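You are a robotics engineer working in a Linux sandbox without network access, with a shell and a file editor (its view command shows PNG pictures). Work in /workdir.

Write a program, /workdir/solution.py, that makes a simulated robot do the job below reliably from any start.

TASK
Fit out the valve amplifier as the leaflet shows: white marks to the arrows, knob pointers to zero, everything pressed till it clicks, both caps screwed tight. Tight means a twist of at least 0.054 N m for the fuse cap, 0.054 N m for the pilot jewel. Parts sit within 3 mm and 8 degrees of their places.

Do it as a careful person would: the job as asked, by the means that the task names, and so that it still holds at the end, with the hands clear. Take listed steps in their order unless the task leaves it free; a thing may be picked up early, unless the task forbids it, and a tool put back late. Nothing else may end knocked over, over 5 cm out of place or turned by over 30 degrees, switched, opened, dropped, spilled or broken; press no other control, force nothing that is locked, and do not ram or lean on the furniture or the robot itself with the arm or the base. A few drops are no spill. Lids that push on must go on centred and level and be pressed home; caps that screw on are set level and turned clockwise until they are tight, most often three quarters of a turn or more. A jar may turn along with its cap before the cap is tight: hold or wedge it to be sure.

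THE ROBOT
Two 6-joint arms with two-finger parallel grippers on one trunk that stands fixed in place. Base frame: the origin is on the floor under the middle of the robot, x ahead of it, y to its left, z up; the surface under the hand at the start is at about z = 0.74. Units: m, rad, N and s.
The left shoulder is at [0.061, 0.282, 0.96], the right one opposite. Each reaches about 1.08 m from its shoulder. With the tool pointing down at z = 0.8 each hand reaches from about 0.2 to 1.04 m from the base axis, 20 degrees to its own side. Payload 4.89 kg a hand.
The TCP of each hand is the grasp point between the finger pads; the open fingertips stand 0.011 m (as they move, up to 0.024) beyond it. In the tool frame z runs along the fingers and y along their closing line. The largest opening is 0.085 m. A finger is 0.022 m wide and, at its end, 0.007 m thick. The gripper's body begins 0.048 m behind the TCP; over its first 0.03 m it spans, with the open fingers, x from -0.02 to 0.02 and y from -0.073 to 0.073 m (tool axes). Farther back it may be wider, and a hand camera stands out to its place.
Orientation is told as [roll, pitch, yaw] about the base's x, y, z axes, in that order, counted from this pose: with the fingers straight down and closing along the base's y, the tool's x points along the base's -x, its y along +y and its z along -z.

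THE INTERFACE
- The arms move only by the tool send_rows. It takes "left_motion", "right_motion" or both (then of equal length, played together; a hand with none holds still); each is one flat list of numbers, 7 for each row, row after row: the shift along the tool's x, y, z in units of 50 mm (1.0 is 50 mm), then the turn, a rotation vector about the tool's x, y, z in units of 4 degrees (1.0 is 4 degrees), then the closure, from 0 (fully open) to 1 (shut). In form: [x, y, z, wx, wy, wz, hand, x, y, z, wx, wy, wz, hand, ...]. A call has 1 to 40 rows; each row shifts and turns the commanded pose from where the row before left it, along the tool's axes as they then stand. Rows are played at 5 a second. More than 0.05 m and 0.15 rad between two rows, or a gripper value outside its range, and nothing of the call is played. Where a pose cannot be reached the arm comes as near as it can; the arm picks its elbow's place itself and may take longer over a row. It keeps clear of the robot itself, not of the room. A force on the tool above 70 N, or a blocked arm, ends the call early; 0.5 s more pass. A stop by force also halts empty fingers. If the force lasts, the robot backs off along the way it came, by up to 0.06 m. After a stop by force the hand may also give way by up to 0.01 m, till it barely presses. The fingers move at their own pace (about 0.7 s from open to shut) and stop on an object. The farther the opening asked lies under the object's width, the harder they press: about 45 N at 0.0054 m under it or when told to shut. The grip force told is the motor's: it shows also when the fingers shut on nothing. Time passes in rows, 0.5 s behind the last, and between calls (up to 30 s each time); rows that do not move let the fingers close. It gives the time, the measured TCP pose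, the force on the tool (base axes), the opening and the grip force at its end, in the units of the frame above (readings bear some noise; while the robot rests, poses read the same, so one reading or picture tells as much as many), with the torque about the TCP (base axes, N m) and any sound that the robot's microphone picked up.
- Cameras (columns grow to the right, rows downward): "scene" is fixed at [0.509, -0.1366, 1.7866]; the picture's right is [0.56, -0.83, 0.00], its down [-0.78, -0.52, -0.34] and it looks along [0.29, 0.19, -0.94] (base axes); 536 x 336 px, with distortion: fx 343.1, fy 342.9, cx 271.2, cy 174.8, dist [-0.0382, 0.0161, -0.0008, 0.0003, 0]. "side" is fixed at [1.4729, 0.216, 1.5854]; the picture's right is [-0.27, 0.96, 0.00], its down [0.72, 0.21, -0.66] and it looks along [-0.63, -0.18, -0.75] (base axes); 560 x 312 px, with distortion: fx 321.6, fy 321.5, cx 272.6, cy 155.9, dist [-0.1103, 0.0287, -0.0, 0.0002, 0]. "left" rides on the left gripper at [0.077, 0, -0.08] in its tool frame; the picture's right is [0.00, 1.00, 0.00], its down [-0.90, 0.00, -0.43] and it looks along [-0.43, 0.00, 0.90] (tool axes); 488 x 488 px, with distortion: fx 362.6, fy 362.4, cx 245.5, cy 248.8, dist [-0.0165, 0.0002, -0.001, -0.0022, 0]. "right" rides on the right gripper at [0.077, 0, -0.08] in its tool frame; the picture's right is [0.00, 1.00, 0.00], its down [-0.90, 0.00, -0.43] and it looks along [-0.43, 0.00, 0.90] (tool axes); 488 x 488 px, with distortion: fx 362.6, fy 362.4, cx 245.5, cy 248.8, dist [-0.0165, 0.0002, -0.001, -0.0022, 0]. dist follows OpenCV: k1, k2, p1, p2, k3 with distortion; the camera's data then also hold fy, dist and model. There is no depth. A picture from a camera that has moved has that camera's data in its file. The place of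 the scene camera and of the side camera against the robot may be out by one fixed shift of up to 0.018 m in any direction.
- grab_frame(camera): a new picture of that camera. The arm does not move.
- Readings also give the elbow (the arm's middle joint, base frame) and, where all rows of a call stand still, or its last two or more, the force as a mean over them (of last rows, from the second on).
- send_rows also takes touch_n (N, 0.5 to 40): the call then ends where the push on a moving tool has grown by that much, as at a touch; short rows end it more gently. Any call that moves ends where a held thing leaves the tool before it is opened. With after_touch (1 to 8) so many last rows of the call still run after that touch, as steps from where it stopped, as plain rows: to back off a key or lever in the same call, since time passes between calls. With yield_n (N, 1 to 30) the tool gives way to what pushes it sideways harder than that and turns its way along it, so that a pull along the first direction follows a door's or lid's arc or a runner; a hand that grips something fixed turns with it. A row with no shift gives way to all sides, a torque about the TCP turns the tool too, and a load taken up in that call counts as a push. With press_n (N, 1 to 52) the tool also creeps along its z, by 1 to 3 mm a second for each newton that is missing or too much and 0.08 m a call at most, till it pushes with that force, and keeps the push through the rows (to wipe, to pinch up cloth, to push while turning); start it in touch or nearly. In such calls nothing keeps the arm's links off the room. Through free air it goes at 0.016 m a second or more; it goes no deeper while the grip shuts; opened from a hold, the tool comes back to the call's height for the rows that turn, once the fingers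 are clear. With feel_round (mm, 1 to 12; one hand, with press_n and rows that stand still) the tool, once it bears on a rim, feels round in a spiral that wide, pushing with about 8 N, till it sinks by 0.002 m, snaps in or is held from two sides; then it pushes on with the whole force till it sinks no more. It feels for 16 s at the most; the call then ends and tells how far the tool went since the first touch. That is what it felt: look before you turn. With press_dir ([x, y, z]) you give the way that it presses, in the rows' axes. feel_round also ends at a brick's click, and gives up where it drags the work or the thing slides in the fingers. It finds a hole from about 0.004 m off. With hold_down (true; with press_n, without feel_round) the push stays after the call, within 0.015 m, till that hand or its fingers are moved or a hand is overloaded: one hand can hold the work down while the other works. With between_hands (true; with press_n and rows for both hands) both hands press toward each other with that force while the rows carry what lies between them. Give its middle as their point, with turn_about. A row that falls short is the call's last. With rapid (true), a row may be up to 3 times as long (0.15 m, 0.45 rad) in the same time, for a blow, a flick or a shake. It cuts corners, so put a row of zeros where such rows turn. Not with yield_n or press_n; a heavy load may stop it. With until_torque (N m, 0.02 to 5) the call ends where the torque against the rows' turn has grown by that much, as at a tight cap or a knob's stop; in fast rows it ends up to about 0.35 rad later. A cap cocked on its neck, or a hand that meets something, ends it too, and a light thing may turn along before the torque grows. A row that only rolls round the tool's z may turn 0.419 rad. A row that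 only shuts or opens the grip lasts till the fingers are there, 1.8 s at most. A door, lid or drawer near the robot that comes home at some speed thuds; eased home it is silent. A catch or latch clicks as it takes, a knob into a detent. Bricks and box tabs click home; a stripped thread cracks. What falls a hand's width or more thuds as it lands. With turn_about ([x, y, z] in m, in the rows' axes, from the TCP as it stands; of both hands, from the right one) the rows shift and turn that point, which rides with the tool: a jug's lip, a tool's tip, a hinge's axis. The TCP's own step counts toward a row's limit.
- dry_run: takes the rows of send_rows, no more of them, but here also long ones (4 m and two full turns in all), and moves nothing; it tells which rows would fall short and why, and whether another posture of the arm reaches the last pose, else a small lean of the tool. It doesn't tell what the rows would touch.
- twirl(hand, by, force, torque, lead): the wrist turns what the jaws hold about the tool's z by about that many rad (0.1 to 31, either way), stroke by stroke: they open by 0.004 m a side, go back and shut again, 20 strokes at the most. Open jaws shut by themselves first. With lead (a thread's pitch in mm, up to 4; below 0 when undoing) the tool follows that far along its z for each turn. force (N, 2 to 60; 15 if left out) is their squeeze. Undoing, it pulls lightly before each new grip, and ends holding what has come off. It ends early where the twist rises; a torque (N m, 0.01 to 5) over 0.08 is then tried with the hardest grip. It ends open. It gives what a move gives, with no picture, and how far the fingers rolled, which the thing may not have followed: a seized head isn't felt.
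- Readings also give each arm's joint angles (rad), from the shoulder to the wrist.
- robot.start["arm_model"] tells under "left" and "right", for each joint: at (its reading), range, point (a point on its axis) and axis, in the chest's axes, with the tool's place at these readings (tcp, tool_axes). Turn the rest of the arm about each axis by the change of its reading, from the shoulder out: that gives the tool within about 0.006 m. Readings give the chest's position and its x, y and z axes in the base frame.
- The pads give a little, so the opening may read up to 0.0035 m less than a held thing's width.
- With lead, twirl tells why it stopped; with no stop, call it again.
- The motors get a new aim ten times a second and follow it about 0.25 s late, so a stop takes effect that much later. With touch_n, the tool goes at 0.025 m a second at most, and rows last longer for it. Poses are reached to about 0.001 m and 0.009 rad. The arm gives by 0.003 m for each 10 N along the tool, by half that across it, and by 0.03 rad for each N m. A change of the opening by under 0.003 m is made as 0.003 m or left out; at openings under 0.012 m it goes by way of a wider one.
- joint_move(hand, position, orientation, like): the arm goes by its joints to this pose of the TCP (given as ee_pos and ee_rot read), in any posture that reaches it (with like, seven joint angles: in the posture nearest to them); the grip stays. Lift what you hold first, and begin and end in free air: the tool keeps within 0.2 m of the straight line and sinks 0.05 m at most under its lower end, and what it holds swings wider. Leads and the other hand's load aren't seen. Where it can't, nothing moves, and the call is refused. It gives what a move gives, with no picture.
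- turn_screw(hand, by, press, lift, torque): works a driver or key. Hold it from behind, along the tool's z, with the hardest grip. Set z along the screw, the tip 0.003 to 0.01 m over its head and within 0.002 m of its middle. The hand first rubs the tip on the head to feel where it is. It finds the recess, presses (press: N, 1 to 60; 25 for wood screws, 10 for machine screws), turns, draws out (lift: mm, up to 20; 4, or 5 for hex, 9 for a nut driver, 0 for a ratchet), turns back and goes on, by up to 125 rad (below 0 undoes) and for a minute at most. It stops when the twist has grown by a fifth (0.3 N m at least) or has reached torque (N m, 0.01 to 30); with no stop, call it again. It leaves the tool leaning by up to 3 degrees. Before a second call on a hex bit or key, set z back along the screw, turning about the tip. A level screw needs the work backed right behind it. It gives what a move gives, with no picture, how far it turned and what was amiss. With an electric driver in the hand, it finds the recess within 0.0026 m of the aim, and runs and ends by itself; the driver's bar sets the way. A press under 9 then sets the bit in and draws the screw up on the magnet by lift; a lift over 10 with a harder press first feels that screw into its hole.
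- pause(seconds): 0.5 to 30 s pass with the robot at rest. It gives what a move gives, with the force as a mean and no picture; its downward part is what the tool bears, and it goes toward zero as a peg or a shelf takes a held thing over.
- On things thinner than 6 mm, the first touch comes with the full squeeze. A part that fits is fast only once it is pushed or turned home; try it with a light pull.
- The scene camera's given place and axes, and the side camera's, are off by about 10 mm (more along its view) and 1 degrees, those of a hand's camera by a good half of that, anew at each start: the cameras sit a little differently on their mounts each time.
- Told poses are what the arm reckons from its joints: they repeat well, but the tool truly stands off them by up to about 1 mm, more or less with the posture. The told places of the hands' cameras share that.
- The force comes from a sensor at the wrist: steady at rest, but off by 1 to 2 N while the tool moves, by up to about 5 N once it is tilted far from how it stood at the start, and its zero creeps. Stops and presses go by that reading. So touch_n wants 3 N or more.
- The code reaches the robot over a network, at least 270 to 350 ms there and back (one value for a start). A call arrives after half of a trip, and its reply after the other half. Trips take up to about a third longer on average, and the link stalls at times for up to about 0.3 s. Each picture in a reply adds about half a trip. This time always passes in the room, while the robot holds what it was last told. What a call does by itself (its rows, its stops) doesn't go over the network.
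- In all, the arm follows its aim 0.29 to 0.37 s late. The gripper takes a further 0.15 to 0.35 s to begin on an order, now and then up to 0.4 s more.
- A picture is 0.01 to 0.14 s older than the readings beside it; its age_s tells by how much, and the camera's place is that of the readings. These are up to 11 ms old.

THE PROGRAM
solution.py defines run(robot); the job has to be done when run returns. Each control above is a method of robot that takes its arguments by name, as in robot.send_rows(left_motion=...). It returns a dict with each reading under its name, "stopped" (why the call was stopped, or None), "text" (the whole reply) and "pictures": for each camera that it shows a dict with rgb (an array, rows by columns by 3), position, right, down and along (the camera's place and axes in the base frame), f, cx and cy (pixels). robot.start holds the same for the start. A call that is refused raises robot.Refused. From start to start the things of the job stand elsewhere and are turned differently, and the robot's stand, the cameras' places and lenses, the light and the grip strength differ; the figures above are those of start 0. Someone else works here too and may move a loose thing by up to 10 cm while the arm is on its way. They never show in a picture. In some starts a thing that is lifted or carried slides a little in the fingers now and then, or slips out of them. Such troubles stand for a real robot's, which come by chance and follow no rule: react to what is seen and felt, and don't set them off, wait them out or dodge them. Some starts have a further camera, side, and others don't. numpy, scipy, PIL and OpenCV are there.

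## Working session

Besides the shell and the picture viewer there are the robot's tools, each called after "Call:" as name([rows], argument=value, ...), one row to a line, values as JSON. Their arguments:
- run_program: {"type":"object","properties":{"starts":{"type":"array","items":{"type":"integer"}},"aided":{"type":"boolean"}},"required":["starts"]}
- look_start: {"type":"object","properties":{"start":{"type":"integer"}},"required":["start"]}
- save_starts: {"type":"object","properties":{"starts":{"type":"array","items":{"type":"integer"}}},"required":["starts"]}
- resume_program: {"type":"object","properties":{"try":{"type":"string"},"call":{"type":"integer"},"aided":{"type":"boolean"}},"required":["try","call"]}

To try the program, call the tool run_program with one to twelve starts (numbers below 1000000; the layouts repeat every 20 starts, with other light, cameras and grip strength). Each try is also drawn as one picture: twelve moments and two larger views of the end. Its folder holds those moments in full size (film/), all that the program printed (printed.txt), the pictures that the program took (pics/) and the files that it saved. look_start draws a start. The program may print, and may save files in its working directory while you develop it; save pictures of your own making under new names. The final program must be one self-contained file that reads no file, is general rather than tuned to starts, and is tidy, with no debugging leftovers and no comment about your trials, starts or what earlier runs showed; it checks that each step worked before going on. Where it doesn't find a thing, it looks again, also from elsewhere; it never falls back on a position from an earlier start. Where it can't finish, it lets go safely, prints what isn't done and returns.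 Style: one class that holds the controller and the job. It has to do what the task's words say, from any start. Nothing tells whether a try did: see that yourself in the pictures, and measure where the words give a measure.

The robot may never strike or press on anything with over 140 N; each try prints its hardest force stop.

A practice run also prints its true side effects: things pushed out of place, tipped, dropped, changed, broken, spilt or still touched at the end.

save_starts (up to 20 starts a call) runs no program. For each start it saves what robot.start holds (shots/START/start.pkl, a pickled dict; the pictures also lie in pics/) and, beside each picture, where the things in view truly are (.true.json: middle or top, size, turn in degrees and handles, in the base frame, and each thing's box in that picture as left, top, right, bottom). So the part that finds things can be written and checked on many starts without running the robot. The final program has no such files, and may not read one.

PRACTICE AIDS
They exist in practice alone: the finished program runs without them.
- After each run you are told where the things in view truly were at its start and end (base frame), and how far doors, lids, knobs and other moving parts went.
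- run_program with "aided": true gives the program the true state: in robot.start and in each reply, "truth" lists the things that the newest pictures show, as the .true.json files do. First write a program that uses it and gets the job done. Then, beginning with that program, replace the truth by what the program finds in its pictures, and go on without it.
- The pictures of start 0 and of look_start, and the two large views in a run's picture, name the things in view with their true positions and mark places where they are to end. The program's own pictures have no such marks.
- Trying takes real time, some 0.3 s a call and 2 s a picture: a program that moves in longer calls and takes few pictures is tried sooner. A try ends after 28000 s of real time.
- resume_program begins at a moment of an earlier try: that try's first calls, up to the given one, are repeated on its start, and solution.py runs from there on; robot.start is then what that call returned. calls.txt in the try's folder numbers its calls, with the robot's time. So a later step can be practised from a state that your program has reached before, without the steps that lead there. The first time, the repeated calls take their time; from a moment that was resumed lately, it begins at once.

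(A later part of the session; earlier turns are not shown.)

Call:
run_program(starts=[20,21,22,23,24,25,26,27,28,29,30,31], aided=true)

```text
start 20: the program ran to its end; ended at 1127 s after 564 calls; force stops 0; side effects: none; picture: runs/013_start20/film.png
truly, at the start (base frame, m): mains fuse middle [0.758, 0.335, 0.765], turned -90.0 degrees; rectifier valve middle [0.925, 0.405, 0.802], turned -75.0 degrees; power valve middle [0.925, 0.265, 0.802], turned -75.0 degrees; power valve middle [0.925, 0.335, 0.802], turned -89.0 degrees; can capacitor middle [0.84, 0.265, 0.787], turned -101.0 degrees; can capacitor middle [0.84, 0.405, 0.787], turned -112.0 degrees; input transformer middle [0.84, 0.335, 0.78], turned -96.0 degrees; preamp valve middle [0.925, -0.225, 0.791], turned -95.0 degrees; preamp valve middle [0.925, -0.295, 0.791], turned -113.0 degrees; preamp valve middle [0.925, -0.365, 0.791], turned -113.0 degrees; valve shield middle [0.84, -0.225, 0.791], turned -90.0 degrees; valve shield middle [0.84, -0.295, 0.791], turned -90.0 degrees; valve shield middle [0.84, -0.365, 0.791], turned -90.0 degrees; pilot bulb middle [0.758, 0.265, 0.763], turned -90.0 degrees; fuse cap middle [0.69, 0.37, 0.762], turned -90.0 degrees; pilot jewel middle [0.69, 0.3, 0.764], turned -90.0 degrees
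truly, at the end (base frame, m): mains fuse middle [0.768, 0.17, 0.813], turned -83.0 degrees; rectifier valve middle [0.916, 0.075, 0.85], turned -87.0 degrees; power valve middle [0.918, -0.05, 0.849], turned -89.0 degrees; power valve middle [0.917, 0.012, 0.849], turned -90.0 degrees; can capacitor middle [0.839, 0.11, 0.834], turned -90.0 degrees; can capacitor middle [0.837, 0.17, 0.833], turned -90.0 degrees; input transformer middle [0.837, -0.13, 0.827], turned -91.0 degrees; preamp valve middle [0.837, 0.05, 0.837], turned -89.0 degrees; preamp valve middle [0.837, -0.01, 0.837], turned -89.0 degrees; preamp valve middle [0.837, -0.07, 0.837], turned -89.0 degrees; valve shield middle [0.837, 0.05, 0.84], turned -90.0 degrees; valve shield middle [0.837, -0.01, 0.84], turned -92.0 degrees; valve shield middle [0.837, -0.07, 0.84], turned -93.0 degrees; fuse cap middle [0.769, 0.17, 0.821], turned -90.0 degrees; pilot jewel middle [0.769, 0.12, 0.817], turned -90.0 degrees; red pointer knob middle [0.769, 0.06, 0.81], turned -98.0 degrees

start 21: the program ran to its end; ended at 1184 s after 587 calls; force stops 0; side effects: none; picture: runs/013_start21/film.png
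truly, at the start (base frame, m): mains fuse middle [0.758, 0.335, 0.765], turned -90.0 degrees; rectifier valve middle [0.925, 0.405, 0.802], turned -75.0 degrees; power valve middle [0.925, 0.265, 0.802], turned -75.0 degrees; power valve middle [0.925, 0.335, 0.802], turned -89.0 degrees; can capacitor middle [0.84, 0.265, 0.787], turned -101.0 degrees; can capacitor middle [0.84, 0.405, 0.787], turned -112.0 degrees; input transformer middle [0.84, 0.335, 0.78], turned -96.0 degrees; preamp valve middle [0.925, -0.225, 0.791], turned -95.0 degrees; preamp valve middle [0.925, -0.295, 0.791], turned -113.0 degrees; preamp valve middle [0.925, -0.365, 0.791], turned -113.0 degrees; valve shield middle [0.84, -0.225, 0.791], turned -90.0 degrees; valve shield middle [0.84, -0.295, 0.791], turned -90.0 degrees; valve shield middle [0.84, -0.365, 0.791], turned -90.0 degrees; pilot bulb middle [0.758, 0.265, 0.763], turned -90.0 degrees; fuse cap middle [0.69, 0.37, 0.762], turned -90.0 degrees; pilot jewel middle [0.69, 0.3, 0.764], turned -90.0 degrees
truly, at the end (base frame, m): mains fuse middle [0.769, 0.169, 0.813], turned -110.0 degrees; rectifier valve middle [0.916, 0.075, 0.848], turned -90.0 degrees; power valve middle [0.917, -0.05, 0.849], turned -90.0 degrees; power valve middle [0.916, 0.012, 0.848], turned -89.0 degrees; can capacitor middle [0.839, 0.11, 0.834], turned -90.0 degrees; can capacitor middle [0.838, 0.17, 0.834], turned -89.0 degrees; input transformer middle [0.837, -0.13, 0.827], turned -91.0 degrees; preamp valve middle [0.837, 0.05, 0.837], turned -89.0 degrees; preamp valve middle [0.837, -0.01, 0.837], turned -89.0 degrees; preamp valve middle [0.836, -0.07, 0.837], turned -88.0 degrees; valve shield middle [0.837, 0.05, 0.84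], turned -91.0 degrees; valve shield middle [0.837, -0.01, 0.84], turned -91.0 degrees; valve shield middle [0.837, -0.07, 0.84], turned -90.0 degrees; fuse cap middle [0.769, 0.17, 0.821], turned -90.0 degrees; pilot jewel middle [0.769, 0.12, 0.817], turned -90.0 degrees; red pointer knob middle [0.769, 0.06, 0.81], turned -93.0 degrees
the red knob is no longer where it was

start 22: the program ran to its end; ended at 1117 s after 562 calls; force stops 0; side effects: none; picture: runs/013_start22/film.png
truly, at the start (base frame, m): mains fuse middle [0.758, 0.335, 0.765], turned -90.0 degrees; rectifier valve middle [0.925, 0.405, 0.802], turned -75.0 degrees; power valve middle [0.925, 0.265, 0.802], turned -75.0 degrees; power valve middle [0.925, 0.335, 0.802], turned -89.0 degrees; can capacitor middle [0.84, 0.265, 0.787], turned -101.0 degrees; can capacitor middle [0.84, 0.405, 0.787], turned -112.0 degrees; input transformer middle [0.84, 0.335, 0.78], turned -96.0 degrees; preamp valve middle [0.925, -0.225, 0.791], turned -95.0 degrees; preamp valve middle [0.925, -0.295, 0.791], turned -113.0 degrees; preamp valve middle [0.925, -0.365, 0.791], turned -113.0 degrees; valve shield middle [0.84, -0.225, 0.791], turned -90.0 degrees; valve shield middle [0.84, -0.295, 0.791], turned -90.0 degrees; valve shield middle [0.84, -0.365, 0.791], turned -90.0 degrees; pilot bulb middle [0.758, 0.265, 0.763], turned -90.0 degrees; fuse cap middle [0.69, 0.37, 0.762], turned -90.0 degrees; pilot jewel middle [0.69, 0.3, 0.764], turned -90.0 degrees
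truly, at the end (base frame, m): mains fuse middle [0.769, 0.17, 0.813], turned -83.0 degrees; rectifier valve middle [0.916, 0.075, 0.848], turned -91.0 degrees; power valve middle [0.917, -0.05, 0.849], turned -90.0 degrees; power valve middle [0.917, 0.012, 0.849], turned -90.0 degrees; can capacitor middle [0.837, 0.11, 0.834], turned -91.0 degrees; can capacitor middle [0.837, 0.17, 0.834], turned -89.0 degrees; input transformer middle [0.837, -0.13, 0.826], turned -90.0 degrees; preamp valve middle [0.838, 0.05, 0.837], turned -89.0 degrees; preamp valve middle [0.838, -0.01, 0.838], turned -87.0 degrees; preamp valve middle [0.837, -0.07, 0.837], turned -86.0 degrees; valve shield middle [0.837, 0.05, 0.84], turned -91.0 degrees; valve shield middle [0.837, -0.01, 0.84], turned -92.0 degrees; valve shield middle [0.837, -0.07, 0.84], turned -90.0 degrees; fuse cap middle [0.769, 0.17, 0.821], turned -90.0 degrees; pilot jewel middle [0.769, 0.12, 0.817], turned -89.0 degrees; red pointer knob middle [0.769, 0.06, 0.81], turned -97.0 degrees
the red knob is no longer where it was

start 23: the program ran to its end; ended at 113 s after 55 calls; force stops 0; side effects: none; picture: runs/013_start23/film.png
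truly, at the start (base frame, m): mains fuse middle [0.758, 0.335, 0.765], turned -90.0 degrees; rectifier valve middle [0.925, 0.405, 0.802], turned -75.0 degrees; power valve middle [0.925, 0.265, 0.802], turned -75.0 degrees; power valve middle [0.925, 0.335, 0.802], turned -89.0 degrees; can capacitor middle [0.84, 0.265, 0.787], turned -101.0 degrees; can capacitor middle [0.84, 0.405, 0.787], turned -112.0 degrees; input transformer middle [0.84, 0.335, 0.78], turned -96.0 degrees; preamp valve middle [0.925, -0.225, 0.791], turned -95.0 degrees; preamp valve middle [0.925, -0.295, 0.791], turned -113.0 degrees; preamp valve middle [0.925, -0.365, 0.791], turned -113.0 degrees; valve shield middle [0.84, -0.225, 0.791], turned -90.0 degrees; valve shield middle [0.84, -0.295, 0.791], turned -90.0 degrees; valve shield middle [0.84, -0.365, 0.791], turned -90.0 degrees; pilot bulb middle [0.758, 0.265, 0.763], turned -90.0 degrees; fuse cap middle [0.69, 0.37, 0.762], turned -90.0 degrees; pilot jewel middle [0.69, 0.3, 0.764], turned -90.0 degrees
truly, at the end (base frame, m): mains fuse middle [0.758, 0.335, 0.765], turned -90.0 degrees; rectifier valve middle [0.925, 0.405, 0.802], turned -75.0 degrees; power valve middle [0.925, 0.265, 0.802], turned -75.0 degrees; power valve middle [0.925, 0.335, 0.802], turned -89.0 degrees; can capacitor middle [0.84, 0.265, 0.787], turned -101.0 degrees; can capacitor middle [0.84, 0.405, 0.787], turned -112.0 degrees; input transformer middle [0.84, 0.335, 0.78], turned -96.0 degrees; preamp valve middle [0.925, -0.225, 0.791], turned -95.0 degrees; preamp valve middle [0.925, -0.295, 0.791], turned -113.0 degrees; preamp valve middle [0.925, -0.365, 0.791], turned -113.0 degrees; valve shield middle [0.84, -0.225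, 0.791], turned -90.0 degrees; valve shield middle [0.84, -0.295, 0.791], turned -90.0 degrees; valve shield middle [0.84, -0.365, 0.791], turned -90.0 degrees; pilot bulb middle [0.758, 0.265, 0.763], turned -90.0 degrees; fuse cap middle [0.69, 0.37, 0.762], turned -90.0 degrees; pilot jewel middle [0.69, 0.3, 0.764], turned -90.0 degrees
no grip on the power valve would do
no grip on the power valve would do
no grip on the power valve would do
no grip on the power valve would do
no grip on the power valve would do
no grip on the power valve would do
t):
  File "solution.py", line 1048, in run
    try: _F.work()
         ~~~~~~~^^
  File "solution.py", line 994, in work
    self.let_go()
    ~~~~~~~~~~~^^
  File "solution.py", line 1035, in g
    r=f(self,*a,**k)
  File "solution.py", line 977, in let_go
    self.rise(40)
    ~~~~~~~~~^^^^
  File "solution.py", line 591, in rise
    self.move(self.aim[0] + height * UP, pace=15)
    ~~~~~~~~~^^^^^^^^^^^^^^^^^^^^^^^^^^^^^^^^^^^^
  File "solution.py", line 584, in move
    raise RuntimeError(f"the {self.hand} hand was stopped: {stopped}")
RuntimeError: the left hand was stopped: out of reach

start 24: the program ran to its end; ended at 1157 s after 570 calls; force stops 0; side effects: none; picture: runs/013_start24/film.png
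truly, at the start (base frame, m): mains fuse middle [0.758, 0.335, 0.765], turned -90.0 degrees; rectifier valve middle [0.925, 0.405, 0.802], turned -75.0 degrees; power valve middle [0.925, 0.265, 0.802], turned -75.0 degrees; power valve middle [0.925, 0.335, 0.802], turned -89.0 degrees; can capacitor middle [0.84, 0.265, 0.787], turned -101.0 degrees; can capacitor middle [0.84, 0.405, 0.787], turned -112.0 degrees; input transformer middle [0.84, 0.335, 0.78], turned -96.0 degrees; preamp valve middle [0.925, -0.225, 0.791], turned -95.0 degrees; preamp valve middle [0.925, -0.295, 0.791], turned -113.0 degrees; preamp valve middle [0.925, -0.365, 0.791], turned -113.0 degrees; valve shield middle [0.84, -0.225, 0.791], turned -90.0 degrees; valve shield middle [0.84, -0.295, 0.791], turned -90.0 degrees; valve shield middle [0.84, -0.365, 0.791], turned -90.0 degrees; pilot bulb middle [0.758, 0.265, 0.763], turned -90.0 degrees; fuse cap middle [0.69, 0.37, 0.762], turned -90.0 degrees; pilot jewel middle [0.69, 0.3, 0.764], turned -90.0 degrees
truly, at the end (base frame, m): mains fuse middle [0.768, 0.169, 0.813], turned -88.0 degrees; rectifier valve middle [0.916, 0.074, 0.849], turned -92.0 degrees; power valve middle [0.917, -0.051, 0.849], turned -88.0 degrees; power valve middle [0.917, 0.011, 0.849], turned -88.0 degrees; can capacitor middle [0.839, 0.109, 0.834], turned -92.0 degrees; can capacitor middle [0.836, 0.169, 0.833], turned -90.0 degrees; input transformer middle [0.837, -0.131, 0.827], turned -88.0 degrees; preamp valve middle [0.836, 0.049, 0.837], turned -90.0 degrees; preamp valve middle [0.836, -0.011, 0.837], turned -90.0 degrees; preamp valve middle [0.836, -0.071, 0.837], turned -89.0 degrees; valve shield middle [0.837, 0.049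, 0.84], turned -91.0 degrees; valve shield middle [0.837, -0.01, 0.839], turned -90.0 degrees; valve shield middle [0.837, -0.071, 0.84], turned -91.0 degrees; fuse cap middle [0.768, 0.169, 0.821], turned -90.0 degrees; pilot jewel middle [0.769, 0.119, 0.817], turned -90.0 degrees; red pointer knob middle [0.769, 0.059, 0.81], turned -94.0 degrees
the red knob is no longer where it was

start 25: the program ran to its end; ended at 1135 s after 531 calls; force stops 0; side effects: none; picture: runs/013_start25/film.png
truly, at the start (base frame, m): mains fuse middle [0.758, 0.335, 0.765], turned -90.0 degrees; rectifier valve middle [0.925, 0.405, 0.802], turned -75.0 degrees; power valve middle [0.925, 0.265, 0.802], turned -75.0 degrees; power valve middle [0.925, 0.335, 0.802], turned -89.0 degrees; can capacitor middle [0.84, 0.265, 0.787], turned -101.0 degrees; can capacitor middle [0.84, 0.405, 0.787], turned -112.0 degrees; input transformer middle [0.84, 0.335, 0.78], turned -96.0 degrees; preamp valve middle [0.925, -0.225, 0.791], turned -95.0 degrees; preamp valve middle [0.925, -0.295, 0.791], turned -113.0 degrees; preamp valve middle [0.925, -0.365, 0.791], turned -113.0 degrees; valve shield middle [0.84, -0.225, 0.791], turned -90.0 degrees; valve shield middle [0.84, -0.295, 0.791], turned -90.0 degrees; valve shield middle [0.84, -0.365, 0.791], turned -90.0 degrees; pilot bulb middle [0.758, 0.265, 0.763], turned -90.0 degrees; fuse cap middle [0.69, 0.37, 0.762], turned -90.0 degrees; pilot jewel middle [0.69, 0.3, 0.764], turned -90.0 degrees
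truly, at the end (base frame, m): mains fuse middle [0.768, 0.17, 0.813], turned -90.0 degrees; rectifier valve middle [0.915, 0.074, 0.849], turned -90.0 degrees; power valve middle [0.917, -0.051, 0.849], turned -89.0 degrees; power valve middle [0.917, 0.011, 0.849], turned -90.0 degrees; can capacitor middle [0.838, 0.11, 0.834], turned -91.0 degrees; can capacitor middle [0.837, 0.17, 0.834], turned -90.0 degrees; input transformer middle [0.836, -0.13, 0.827], turned -92.0 degrees; preamp valve middle [0.837, 0.05, 0.837], turned -89.0 degrees; preamp valve middle [0.836, -0.01, 0.837], turned -89.0 degrees; preamp valve middle [0.836, -0.07, 0.837], turned -88.0 degrees; valve shield middle [0.837, 0.05, 0.84], turned -91.0 degrees; valve shield middle [0.837, -0.01, 0.84], turned -92.0 degrees; valve shield middle [0.836, -0.07, 0.84], turned -90.0 degrees; fuse cap middle [0.769, 0.17, 0.821], turned -90.0 degrees; pilot jewel middle [0.769, 0.12, 0.817], turned -90.0 degrees; red pointer knob middle [0.769, 0.06, 0.81], turned -89.0 degrees

start 26: the program ran to its end; ended at 1165 s after 565 calls; force stops 0; side effects: none; picture: runs/013_start26/film.png
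truly, at the start (base frame, m): mains fuse middle [0.758, 0.335, 0.765], turned -90.0 degrees; rectifier valve middle [0.925, 0.405, 0.802], turned -75.0 degrees; power valve middle [0.925, 0.265, 0.802], turned -75.0 degrees; power valve middle [0.925, 0.335, 0.802], turned -89.0 degrees; can capacitor middle [0.84, 0.265, 0.787], turned -101.0 degrees; can capacitor middle [0.84, 0.405, 0.787], turned -112.0 degrees; input transformer middle [0.84, 0.335, 0.78], turned -96.0 degrees; preamp valve middle [0.925, -0.225, 0.791], turned -95.0 degrees; preamp valve middle [0.925, -0.295, 0.791], turned -113.0 degrees; preamp valve middle [0.925, -0.365, 0.791], turned -113.0 degrees; valve shield middle [0.84, -0.225, 0.791], turned -90.0 degrees; valve shield middle [0.84, -0.295, 0.791], turned -90.0 degrees; valve shield middle [0.84, -0.365, 0.791], turned -90.0 degrees; pilot bulb middle [0.758, 0.265, 0.763], turned -90.0 degrees; fuse cap middle [0.69, 0.37, 0.762], turned -90.0 degrees; pilot jewel middle [0.69, 0.3, 0.764], turned -90.0 degrees
truly, at the end (base frame, m): mains fuse middle [0.769, 0.17, 0.813], turned -79.0 degrees; rectifier valve middle [0.917, 0.075, 0.849], turned -91.0 degrees; power valve middle [0.917, -0.05, 0.849], turned -90.0 degrees; power valve middle [0.918, 0.012, 0.849], turned -90.0 degrees; can capacitor middle [0.84, 0.11, 0.835], turned -93.0 degrees; can capacitor middle [0.837, 0.17, 0.834], turned -90.0 degrees; input transformer middle [0.837, -0.13, 0.827], turned -90.0 degrees; preamp valve middle [0.837, 0.05, 0.837], turned -88.0 degrees; preamp valve middle [0.837, -0.01, 0.837], turned -90.0 degrees; preamp valve middle [0.838, -0.07, 0.837], turned -88.0 degrees; valve shield middle [0.837, 0.05, 0.84], turned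 -91.0 degrees; valve shield middle [0.837, -0.01, 0.84], turned -92.0 degrees; valve shield middle [0.837, -0.07, 0.84], turned -91.0 degrees; fuse cap middle [0.769, 0.17, 0.821], turned -90.0 degrees; pilot jewel middle [0.769, 0.12, 0.817], turned -90.0 degrees; red pointer knob middle [0.769, 0.06, 0.81], turned -90.0 degrees

start 27: the program ran to its end; ended at 1136 s after 570 calls; force stops 0; side effects: none; picture: runs/013_start27/film.png
truly, at the start (base frame, m): mains fuse middle [0.758, 0.335, 0.765], turned -90.0 degrees; rectifier valve middle [0.925, 0.405, 0.802], turned -75.0 degrees; power valve middle [0.925, 0.265, 0.802], turned -75.0 degrees; power valve middle [0.925, 0.335, 0.802], turned -89.0 degrees; can capacitor middle [0.84, 0.265, 0.787], turned -101.0 degrees; can capacitor middle [0.84, 0.405, 0.787], turned -112.0 degrees; input transformer middle [0.84, 0.335, 0.78], turned -96.0 degrees; preamp valve middle [0.925, -0.225, 0.791], turned -95.0 degrees; preamp valve middle [0.925, -0.295, 0.791], turned -113.0 degrees; preamp valve middle [0.925, -0.365, 0.791], turned -113.0 degrees; valve shield middle [0.84, -0.225, 0.791], turned -90.0 degrees; valve shield middle [0.84, -0.295, 0.791], turned -90.0 degrees; valve shield middle [0.84, -0.365, 0.791], turned -90.0 degrees; pilot bulb middle [0.758, 0.265, 0.763], turned -90.0 degrees; fuse cap middle [0.69, 0.37, 0.762], turned -90.0 degrees; pilot jewel middle [0.69, 0.3, 0.764], turned -90.0 degrees
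truly, at the end (base frame, m): mains fuse middle [0.769, 0.17, 0.813], turned -87.0 degrees; rectifier valve middle [0.917, 0.075, 0.848], turned -90.0 degrees; power valve middle [0.917, -0.05, 0.849], turned -91.0 degrees; power valve middle [0.917, 0.012, 0.848], turned -91.0 degrees; can capacitor middle [0.837, 0.11, 0.834], turned -92.0 degrees; can capacitor middle [0.837, 0.17, 0.834], turned -90.0 degrees; input transformer middle [0.837, -0.13, 0.827], turned -91.0 degrees; preamp valve middle [0.837, 0.05, 0.837], turned -89.0 degrees; preamp valve middle [0.837, -0.01, 0.837], turned -88.0 degrees; preamp valve middle [0.837, -0.07, 0.837], turned -87.0 degrees; valve shield middle [0.837, 0.05, 0.84], turned -91.0 degrees; valve shield middle [0.837, -0.01, 0.84], turned -90.0 degrees; valve shield middle [0.837, -0.07, 0.84], turned -90.0 degrees; fuse cap middle [0.769, 0.17, 0.821], turned -89.0 degrees; pilot jewel middle [0.769, 0.12, 0.817], turned -90.0 degrees; red pointer knob middle [0.769, 0.06, 0.81], turned -94.0 degrees

start 28: the program ran to its end; ended at 1162 s after 553 calls; force stops 0; side effects: none; picture: runs/013_start28/film.png
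truly, at the start (base frame, m): mains fuse middle [0.758, 0.335, 0.765], turned -90.0 degrees; rectifier valve middle [0.925, 0.405, 0.802], turned -75.0 degrees; power valve middle [0.925, 0.265, 0.802], turned -75.0 degrees; power valve middle [0.925, 0.335, 0.802], turned -89.0 degrees; can capacitor middle [0.84, 0.265, 0.787], turned -101.0 degrees; can capacitor middle [0.84, 0.405, 0.787], turned -112.0 degrees; input transformer middle [0.84, 0.335, 0.78], turned -96.0 degrees; preamp valve middle [0.925, -0.225, 0.791], turned -95.0 degrees; preamp valve middle [0.925, -0.295, 0.791], turned -113.0 degrees; preamp valve middle [0.925, -0.365, 0.791], turned -113.0 degrees; valve shield middle [0.84, -0.225, 0.791], turned -90.0 degrees; valve shield middle [0.84, -0.295, 0.791], turned -90.0 degrees; valve shield middle [0.84, -0.365, 0.791], turned -90.0 degrees; pilot bulb middle [0.758, 0.265, 0.763], turned -90.0 degrees; fuse cap middle [0.69, 0.37, 0.762], turned -90.0 degrees; pilot jewel middle [0.69, 0.3, 0.764], turned -90.0 degrees
truly, at the end (base frame, m): mains fuse middle [0.768, 0.17, 0.813], turned -86.0 degrees; rectifier valve middle [0.916, 0.075, 0.848], turned -90.0 degrees; power valve middle [0.918, -0.05, 0.849], turned -89.0 degrees; power valve middle [0.917, 0.012, 0.848], turned -90.0 degrees; can capacitor middle [0.837, 0.109, 0.834], turned -91.0 degrees; can capacitor middle [0.837, 0.169, 0.833], turned -89.0 degrees; input transformer middle [0.837, -0.131, 0.827], turned -88.0 degrees; preamp valve middle [0.836, 0.049, 0.837], turned -88.0 degrees; preamp valve middle [0.836, -0.011, 0.837], turned -89.0 degrees; preamp valve middle [0.836, -0.071, 0.837], turned -88.0 degrees; valve shield middle [0.837, 0.049,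 0.84], turned -90.0 degrees; valve shield middle [0.837, -0.011, 0.84], turned -91.0 degrees; valve shield middle [0.837, -0.071, 0.84], turned -89.0 degrees; fuse cap middle [0.769, 0.169, 0.821], turned -89.0 degrees; pilot jewel middle [0.769, 0.119, 0.817], turned -90.0 degrees; red pointer knob middle [0.769, 0.059, 0.81], turned -90.0 degrees

start 29: the program ran to its end; ended at 1121 s after 554 calls; force stops 0; side effects: none; picture: runs/013_start29/film.png
truly, at the start (base frame, m): mains fuse middle [0.758, 0.335, 0.765], turned -90.0 degrees; rectifier valve middle [0.925, 0.405, 0.802], turned -75.0 degrees; power valve middle [0.925, 0.265, 0.802], turned -75.0 degrees; power valve middle [0.925, 0.335, 0.802], turned -89.0 degrees; can capacitor middle [0.84, 0.265, 0.787], turned -101.0 degrees; can capacitor middle [0.84, 0.405, 0.787], turned -112.0 degrees; input transformer middle [0.84, 0.335, 0.78], turned -96.0 degrees; preamp valve middle [0.925, -0.225, 0.791], turned -95.0 degrees; preamp valve middle [0.925, -0.295, 0.791], turned -113.0 degrees; preamp valve middle [0.925, -0.365, 0.791], turned -113.0 degrees; valve shield middle [0.84, -0.225, 0.791], turned -90.0 degrees; valve shield middle [0.84, -0.295, 0.791], turned -90.0 degrees; valve shield middle [0.84, -0.365, 0.791], turned -90.0 degrees; pilot bulb middle [0.758, 0.265, 0.763], turned -90.0 degrees; fuse cap middle [0.69, 0.37, 0.762], turned -90.0 degrees; pilot jewel middle [0.69, 0.3, 0.764], turned -90.0 degrees
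truly, at the end (base frame, m): mains fuse middle [0.769, 0.169, 0.813], turned -92.0 degrees; rectifier valve middle [0.916, 0.075, 0.848], turned -91.0 degrees; power valve middle [0.918, -0.05, 0.849], turned -90.0 degrees; power valve middle [0.918, 0.012, 0.849], turned -91.0 degrees; can capacitor middle [0.837, 0.11, 0.834], turned -90.0 degrees; can capacitor middle [0.837, 0.17, 0.834], turned -89.0 degrees; input transformer middle [0.837, -0.13, 0.827], turned -90.0 degrees; preamp valve middle [0.836, 0.05, 0.837], turned -89.0 degrees; preamp valve middle [0.837, -0.01, 0.837], turned -88.0 degrees; preamp valve middle [0.837, -0.07, 0.837], turned -88.0 degrees; valve shield middle [0.837, 0.05, 0.84], turned -91.0 degrees; valve shield middle [0.837, -0.01, 0.84], turned -90.0 degrees; valve shield middle [0.837, -0.07, 0.84], turned -91.0 degrees; fuse cap middle [0.769, 0.17, 0.821], turned -90.0 degrees; pilot jewel middle [0.769, 0.12, 0.817], turned -90.0 degrees; red pointer knob middle [0.769, 0.06, 0.81], turned -89.0 degrees

start 30: the program ran to its end; ended at 1129 s after 572 calls; force stops 0; side effects: none; picture: runs/013_start30/film.png
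truly, at the start (base frame, m): mains fuse middle [0.758, 0.335, 0.765], turned -90.0 degrees; rectifier valve middle [0.925, 0.405, 0.802], turned -75.0 degrees; power valve middle [0.925, 0.265, 0.802], turned -75.0 degrees; power valve middle [0.925, 0.335, 0.802], turned -89.0 degrees; can capacitor middle [0.84, 0.265, 0.787], turned -101.0 degrees; can capacitor middle [0.84, 0.405, 0.787], turned -112.0 degrees; input transformer middle [0.84, 0.335, 0.78], turned -96.0 degrees; preamp valve middle [0.925, -0.225, 0.791], turned -95.0 degrees; preamp valve middle [0.925, -0.295, 0.791], turned -113.0 degrees; preamp valve middle [0.925, -0.365, 0.791], turned -113.0 degrees; valve shield middle [0.84, -0.225, 0.791], turned -90.0 degrees; valve shield middle [0.84, -0.295, 0.791], turned -90.0 degrees; valve shield middle [0.84, -0.365, 0.791], turned -90.0 degrees; pilot bulb middle [0.758, 0.265, 0.763], turned -90.0 degrees; fuse cap middle [0.69, 0.37, 0.762], turned -90.0 degrees; pilot jewel middle [0.69, 0.3, 0.764], turned -90.0 degrees
truly, at the end (base frame, m): mains fuse middle [0.769, 0.17, 0.813], turned -83.0 degrees; rectifier valve middle [0.917, 0.075, 0.848], turned -90.0 degrees; power valve middle [0.917, -0.05, 0.849], turned -90.0 degrees; power valve middle [0.917, 0.012, 0.849], turned -91.0 degrees; can capacitor middle [0.837, 0.11, 0.834], turned -91.0 degrees; can capacitor middle [0.837, 0.17, 0.834], turned -88.0 degrees; input transformer middle [0.837, -0.13, 0.827], turned -89.0 degrees; preamp valve middle [0.837, 0.05, 0.837], turned -89.0 degrees; preamp valve middle [0.837, -0.01, 0.837], turned -91.0 degrees; preamp valve middle [0.837, -0.07, 0.837], turned -90.0 degrees; valve shield middle [0.837, 0.05, 0.84],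 turned -91.0 degrees; valve shield middle [0.837, -0.01, 0.84], turned -90.0 degrees; valve shield middle [0.837, -0.07, 0.84], turned -90.0 degrees; fuse cap middle [0.769, 0.17, 0.821], turned -90.0 degrees; pilot jewel middle [0.769, 0.12, 0.817], turned -90.0 degrees; red pointer knob middle [0.769, 0.06, 0.81], turned -89.0 degrees
the cream knob slipped out of the fingers
the fingers met something on their way to the cream knob
the fingers met something on their way to the cream knob
the fingers met something on their way to the cream knob

start 31: the program ran to its end; ended at 1226 s after 574 calls; force stops 0; side effects: none; picture: runs/013_start31/film.png
truly, at the start (base frame, m): mains fuse middle [0.758, 0.335, 0.765], turned -90.0 degrees; rectifier valve middle [0.925, 0.405, 0.802], turned -75.0 degrees; power valve middle [0.925, 0.265, 0.802], turned -75.0 degrees; power valve middle [0.925, 0.335, 0.802], turned -89.0 degrees; can capacitor middle [0.84, 0.265, 0.787], turned -101.0 degrees; can capacitor middle [0.84, 0.405, 0.787], turned -112.0 degrees; input transformer middle [0.84, 0.335, 0.78], turned -96.0 degrees; preamp valve middle [0.925, -0.225, 0.791], turned -95.0 degrees; preamp valve middle [0.925, -0.295, 0.791], turned -113.0 degrees; preamp valve middle [0.925, -0.365, 0.791], turned -113.0 degrees; valve shield middle [0.84, -0.225, 0.791], turned -90.0 degrees; valve shield middle [0.84, -0.295, 0.791], turned -90.0 degrees; valve shield middle [0.84, -0.365, 0.791], turned -90.0 degrees; pilot bulb middle [0.758, 0.265, 0.763], turned -90.0 degrees; fuse cap middle [0.69, 0.37, 0.762], turned -90.0 degrees; pilot jewel middle [0.69, 0.3, 0.764], turned -90.0 degrees
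truly, at the end (base frame, m): mains fuse middle [0.768, 0.17, 0.813], turned -88.0 degrees; rectifier valve middle [0.916, 0.075, 0.848], turned -93.0 degrees; power valve middle [0.916, -0.05, 0.849], turned -88.0 degrees; power valve middle [0.917, 0.012, 0.849], turned -89.0 degrees; can capacitor middle [0.838, 0.11, 0.834], turned -91.0 degrees; can capacitor middle [0.837, 0.17, 0.834], turned -91.0 degrees; input transformer middle [0.837, -0.13, 0.827], turned -90.0 degrees; preamp valve middle [0.836, 0.05, 0.837], turned -89.0 degrees; preamp valve middle [0.837, -0.01, 0.837], turned -87.0 degrees; preamp valve middle [0.837, -0.07, 0.837], turned -88.0 degrees; valve shield middle [0.837, 0.05, 0.84], turned -90.0 degrees; valve shield middle [0.837, -0.01, 0.84], turned -91.0 degrees; valve shield middle [0.837, -0.07, 0.84], turned -91.0 degrees; fuse cap middle [0.769, 0.17, 0.821], turned -105.0 degrees; pilot jewel middle [0.769, 0.12, 0.817], turned -90.0 degrees; red pointer knob middle [0.769, 0.06, 0.81], turned -100.0 degrees
the red knob is no longer where it was
```

```bash
cd /workdir; sec(){ awk -v a="$2" -v n=${3:-1} '/^FIT/{if(index($0,a))c++; on=(index($0,a)&&c==n)} on' runs/$1/log.txt; }; sec 013_start20 "red knob" | cut -c1-230; sec 013_start20 "jewel" | tail -22| cut -c1-230;  sec 013_start31 "fuse cap" | tail -16| cut -c1-230; tail -1 runs/013_start20/log.txt; grep -h "cpu" runs/013_start20/log.txt
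```

```text
FIT red knob (-68, 40) 2
  463 t=966 l send_8  p=[ 599.6  400.2 1020.1] r=[-0.1  0.   0.2] F=[-0.5 -0.8 -0.7] Tz=-0.01 w=26.8 
TAKE <red knob [ 760.2 -364.2  749.1] ax[  0.   0. 100.] m178.4 s0.44> [[-0.9 -0.5  0. ] [-0.5  0.9  0. ] [ 0.   0.  -1. ]]
  464 t=969 r send_6  p=[ 760.8 -365.1  815.2] r=[ 0.1  0.  28.5] F=[ 1.5  1.  -0.6] Tz=0.0 w=44.9 
  465 t=971 r send_1  p=[ 759.6 -363.5  814.2] r=[ 0.1 -0.1 28.5] F=[ 1.6  1.3 -0.6] Tz=0.01 w=44.9 
  466 t=972 r send_1  p=[ 760.5 -364.2  814.6] r=[ 0.1  0.  28.5] F=[ 1.3  0.6 -0.6] Tz=0.0 w=44.9 
  467 t=974 r send_1  p=[ 760.5 -364.3  814.5] r=[ 0.1  0.  28.5] F=[ 1.3  0.7 -0.8] Tz=0.01 w=35.5 
  468 look right
CHECK <red knob [ 759.6 -364.8  749. ] ax[  0.   0. 100.] m174.5 s0.44> TRUE red pointer knob d[ 0.4 -0.2 -0.5] mark 175.0 tilt 0
  469 t=976 r send_1  p=[ 760.5 -364.3  814.5] r=[ 0.1  0.  28.5] F=[ 1.2  0.7 -0.8] Tz=0.0 w=35.5 
  470 t=977 r send_1  p=[ 759.3 -365.   814.1] r=[ 0.1 -0.1 28.5] F=[ 1.4  0.9 -0.9] Tz=0.01 w=35.5 
  471 t=979 r send_4 {'touch_n': 6} p=[ 758.4 -365.   779.5] r=[ 0.1  0.  28.5] F=[ 1.1  0.9 -0.6] Tz=0.03 w=35.5 
  472 look right
CHECK <red knob [ 759.6 -365.1  748.8] ax[  0.   0. 100.] m173.8 s0.44> TRUE red pointer knob d[ 0.4  0.1 -0.3] mark 175.0 tilt 0
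  473 t=982 r send_1  p=[ 758.4 -365.   779.7] r=[ 0.1  0.  28.5] F=[ 0.9  1.1 -0.2] Tz=0.03 w=21.6 
  474 t=983 r send_2  p=[ 758.7 -365.1  804.5] r=[-0.1  0.3 28.5] F=[ 0.7  1.  -1.7] Tz=0.01 w=21.6 
HOVER <red knob [769.2  60.3 799.6] ax[  0.   0. 100.] m150.0 s0.00>
  475 t=984 r send_2  p=[ 758.8 -364.5  865.1] r=[-0.2  0.2 28.5] F=[ 1.   0.9 -1.3] Tz=0.0 w=21.6 
  476 t=988 r send_10  p=[767.7  58.8 863.9] r=[-0.1 -0.1  4.1] F=[ 1.3  1.3 -1.2] Tz=0.02 w=21.6 
  477 t=990 r send_1  p=[767.7  62.3 865.2] r=[0.2 0.2 3.6] F=[ 1.2  0.7 -1.1] Tz=0.01 w=21.6 
  478 t=991 r send_1  p=[768.1  59.9 850.8] r=[-0.2 -0.2  4.2] F=[ 0.9  1.3 -0.7] Tz=0.01 w=21.6 
  479 look right
INSPECT <red knob [769.2  61.1 819.4] ax[ -0.6  -0.3 100. ] m155.4 s0.24> tool [-1.1  1.2 31.4] TRUE red pointer knob d[-0.2 -1.   0.1] mark 150.0 tilt 0
  480 t=993 r send_1  p=[768.2  58.3 850.7] r=[-0.5  0.2 -0.8] F=[ 1.2  1.2 -0.8] Tz=0.02 w=21.6 
  481 t=994 r send_1  p=[768.2  59.8 851.7] r=[-0.1 -0.1 -1.5] F=[ 1.6  1.  -1.3] Tz=0.0 w=21.6 
  482 look right
INSPECT <red knob [770.1  61.5 819.6] ax[ -0.5   0.  100. ] m153.0 s0.20> tool [-1.8  1.8 32.1] TRUE red pointer knob d[-1.1 -1.5  0.9] mark 145.0 tilt 0
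  483 t=995 r send_1  p=[767.5  59.  852.1] r=[-0.1 -0.1 -5. ] F=[ 1.1  1.1 -1.5] Tz=-0.01 w=21.6 
  484 look right
INSPECT <red knob [769.4  60.8 819.4] ax[  0.   -1.1 100. ] m148.9 s0.20> tool [-1.6  2.  32.7] TRUE red pointer knob d[-1.4 -1.7  1.1] mark 141.0 tilt 0
  485 t=997 r send_1  p=[767.6  59.  853.2] r=[-0.5 -0.5 -4. ] F=[ 1.1  0.4 -1.8] Tz=-0.01 w=21.6 
  486 t=999 r send_10 {'touch_n': 3} p=[767.4  59.7 840.3] r=[-0.5 -0.5 -4. ] F=[ 1.7  1.5 -1.2] Tz=0.01 w=21.6 ['stopped in row 7 (right hand): the force on the tool changed by as much as was asked; the commanded pose now l']
  487 t=1007 r send_8 {'press_n': 22, 'feel_round': 3} p=[768.   60.7 831.2] r=[-1.6 -0.2 -4. ] F=[0.5 0.  0.1] Tz=0.03 w=21.6 ['the right tool went since the first touch: [0.0004, 0.0007, -0.0012]', 'heard: snap', 'stopped in row
  488 t=1009 r send_4 {'press_n': 1} p=[768.   60.7 831.1] r=[-1.6 -0.2 -3.9] F=[0.2 0.1 1.7] Tz=0.05 w=21.6 
  489 look right
INSPECT <red knob [769.8  61.8 798.5] ax[  0.3   1.2 100. ] m149.8 s0.19> tool [-1.6  2.1 32.6] TRUE red pointer knob d[-0.8 -1.9  1. ] mark 142.0 tilt 1
RELEASE
  490 t=1011 r send_4 {'press_n': 1} p=[768.   60.7 831.1] r=[-1.7 -0.2 -3.9] F=[0.6 0.4 1.9] Tz=0.05 w=21.6 
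  491 t=1012 r send_1  p=[768.1  60.4 829.8] r=[-1.7 -0.2 -3.9] F=[ 1.   1.  -0.8] Tz=0.01 w=29.5 
  492 t=1014 r send_3  p=[768.1  60.5 860.6] r=[-1.6 -0.2 -3.9] F=[ 0.8  1.4 -1.5] Tz=0.01 w=29.5 
HOVER <jewel [768.6 119.8 801.1] ax[  0.   0. 100.] m- s0.00>
  418 t=765 l send_2  p=[689.9 300.1 860.5] r=[0.1 0.  0.3] F=[-0.3 -0.1 -0.1] Tz=0.0 w=21.6 
  419 t=767 l send_5  p=[770.1 121.7 860.1] r=[ 0.1 -0.1  0.3] F=[-0.2 -0.1  0.1] Tz=0.01 w=21.6 
  420 t=769 l send_1  p=[768.4 118.8 861.2] r=[ 0.1 -0.1 -0.2] F=[0.4 0.2 0. ] Tz=0.01 w=21.6 
  421 t=770 l send_1  p=[769.1 119.4 860.2] r=[ 0.1 -0.1 -0.2] F=[-0.2 -0.2  0.5] Tz=0.03 w=21.6 
  422 look left
INSPECT <jewel [769.9 119.3 831.9] ax[ -1.5   1.3 100. ] m- s0.21> tool [-0.8 -0.1 28.3] TRUE pilot jewel d[0.3 0.5 1.9] mark -180.0 tilt 1
  423 t=772 l send_1  p=[768.9 118.8 861.2] r=[1.  0.7 0. ] F=[0.1 0.3 0.2] Tz=0.01 w=21.6 
  424 t=773 l send_1  p=[768.4 120.3 860.7] r=[1.  0.7 0.1] F=[-0.3  0.1  0.4] Tz=0.02 w=21.6 
  425 t=777 l send_14 {'touch_n': 3} p=[767.1 120.6 834.6] r=[1.  0.7 0.1] F=[-0.5 -0.2  0.8] Tz=0.02 w=21.6 ['stopped in row 13 (left hand): the force on the tool changed by as much as was asked; the commanded pose now l']
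  426 t=782 l send_8 {'press_n': 6, 'feel_round': 2} p=[768.6 119.6 832. ] r=[0.7 0.2 0.1] F=[-0.4 -0.2  1.2] Tz=0.01 w=21.6 ['the left tool went since the first touch: [0.0013, -0.0008, -0.0027]', 'stopped in row 8 (left hand): i
  427 t=784 l send_4 {'press_n': 3} p=[768.6 119.6 832. ] r=[0.7 0.2 0.1] F=[-0.7  0.2  3.2] Tz=0.0 w=21.6 
  428 t=813 l twirl0 {'by': 8, 'force': 15, 'torque': 0.07, 'lead': 1.5} p=[768.8 120.1 830.7] r=[  0.4   0.9 -98.4] F=[-0.6 -0.3  0. ] Tz=0.01 w=32.9 ['fingers rolled: 7.994', 'strokes: 4']
  429 t=840 l twirl0 {'by': 8, 'force': 15, 'torque': 0.07, 'lead': 1.5} p=[768.8 119.8 830.3] r=[   0.2    1.2 -110.2] F=[-0.2  0.1 -0.2] Tz=-0.02 w=33.1 ['fingers rolled: 3.526', 'strokes: 3', 'stopped: the twist at the wrist ro
  430 t=844 l send_19  p=[768.8 119.6 829.9] r=[-0.1  0.1 40. ] F=[-0.3  0.3  0.2] Tz=0.02 w=33.1 
  431 t=846 l send_1  p=[768.8 119.6 830. ] r=[-0.1  0.1 39.9] F=[-0.1  0.6  0.6] Tz=0.03 w=22.1 
  432 t=850 l send_21 {'until_torque': 0.1} p=[768.7 119.6 830. ] r=[-0.1  0.1 34. ] F=[-0.7  0.6  0. ] Tz=-0.07 w=22.1 ['stopped in row 8 (left hand): the torque grew by the amount asked']
  433 t=851 l send_21 {'until_torque': 0.1} p=[768.7 119.6 830. ] r=[-0.1  0.1 33.1] F=[-0.5  0.1  0. ] Tz=-0.02 w=22.1 ['stopped in row 3 (left hand): the torque grew by the amount asked']
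  434 t=853 l send_21 {'until_torque': 0.1} p=[768.7 119.6 830. ] r=[-0.1  0.1 31.8] F=[-0.3 -0.2 -0.2] Tz=0.02 w=22.1 ['stopped in row 4 (left hand): the torque grew by the amount asked']
  435 t=854 l send_21 {'until_torque': 0.1} p=[768.7 119.6 830. ] r=[ 0.   0.1 31.6] F=[0.  0.2 0.4] Tz=0.02 w=22.1 ['stopped in row 3 (left hand): the torque grew by the amount asked']
  436 t=856 l send_1  p=[768.7 119.6 830. ] r=[-0.1  0.1 31.7] F=[-0.2 -0.4  0.3] Tz=0.01 w=29.5 
  437 t=857 l send_3  p=[768.8 119.5 864.5] r=[-0.1  0.1 31.7] F=[-0.4 -0.1 -0.4] Tz=0.03 w=29.5 
INSPECT <fuse cap [769.5 169.6 834.3] ax[ -1.9   1.2 100. ] m- s0.32> tool [-1.1 -0.6 32.8] TRUE fuse cap d[-0.3  0.3  2.2] mark -180.0 tilt 0
  446 t=933 l send_1  p=[769.1 169.6 867.1] r=[0.8 1.3 0.1] F=[-0.9  0.1  0.6] Tz=0.04 w=18.5 
  447 t=934 l send_1  p=[767.7 169.7 868.4] r=[0.8 1.2 0.1] F=[-0.7  0.3  0.4] Tz=0.04 w=18.5 
  448 t=937 l send_13 {'touch_n': 3} p=[768.6 169.6 840.7] r=[0.6 1.2 0.1] F=[ 0.8  0.5 -1.7] Tz=0.05 w=18.5 ['stopped in row 13 (left hand): the force on the tool changed by as much as was asked; the commanded pose now l']
  449 t=944 l send_8 {'press_n': 6, 'feel_round': 2} p=[769.1 169.4 840.8] r=[0.8 1.6 0.1] F=[-1.6 -0.2  0.6] Tz=0.03 w=18.5 ['the left tool went since the first touch: [0.0007, 0.0001, 0.0]', 'stopped in row 8 (left hand): it san
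  450 t=946 l send_4 {'press_n': 3} p=[769.1 169.4 840.7] r=[0.8 1.6 0.1] F=[-1.4  0.1  2.8] Tz=0.04 w=18.5 
  451 t=976 l twirl0 {'by': 8, 'force': 15, 'torque': 0.07, 'lead': 1.5} p=[769.3 169.8 839. ] r=[ -2.2   1.1 -98.5] F=[-0.6  0.4  0.3] Tz=0.03 w=28.0 ['fingers rolled: 7.994', 'strokes: 4']
  452 t=1013 l twirl0 {'by': 8, 'force': 15, 'torque': 0.07, 'lead': 1.5} p=[768.7 169.8 837.5] r=[  0.1   2.5 -12.3] F=[-0.2  0.1  0.4] Tz=0.05 w=28.0 ['fingers rolled: 4.555', 'strokes: 4', 'stopped: the twist at the wrist rose 
  453 t=1016 l send_7  p=[768.5 169.9 837.6] r=[ 0.1 -0.2 40.4] F=[-0.9  0.3  0.1] Tz=0.04 w=28.0 
  454 t=1017 l send_1  p=[768.5 169.8 837.5] r=[ 0.1 -0.2 40.2] F=[-0.9  0.3  0. ] Tz=-0.06 w=18.5 
  455 t=1021 l send_21 {'until_torque': 0.1} p=[768.6 169.9 837.5] r=[-0.1  0.2 33.9] F=[-0.3  0.1  0. ] Tz=-0.05 w=18.0 ['stopped in row 8 (left hand): the torque grew by the amount asked']
  456 t=1023 l send_20 {'until_torque': 0.1} p=[768.6 169.9 837.5] r=[ 0.   0.2 32.6] F=[-0.4  0.3  0.1] Tz=-0.06 w=18.0 ['stopped in row 4 (left hand): the torque grew by the amount asked']
  457 t=1024 l send_21 {'until_torque': 0.1} p=[768.7 169.9 837.5] r=[ 0.   0.2 31.6] F=[-0.7 -0.1  0.5] Tz=-0.06 w=18.0 ['stopped in row 3 (left hand): the torque grew by the amount asked']
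  458 t=1026 l send_21 {'until_torque': 0.1} p=[768.7 169.9 837.6] r=[ 0.   0.2 31. ] F=[-0.3  0.5  0.3] Tz=0.03 w=18.0 ['stopped in row 3 (left hand): the torque grew by the amount asked']
  459 t=1027 l send_1  p=[768.7 169.9 837.6] r=[ 0.   0.2 31. ] F=[-0.8  0.7  0.2] Tz=0.04 w=26.7 
  460 t=1029 l send_3  p=[768.6 169.9 872.6] r=[ 0.   0.2 31. ] F=[-0.2  0.  -0.2] Tz=0.03 w=26.7 
cpu 44.019724536
   (survey cpu 14)
   (survey cpu 13)
cpu 44.019724536
```

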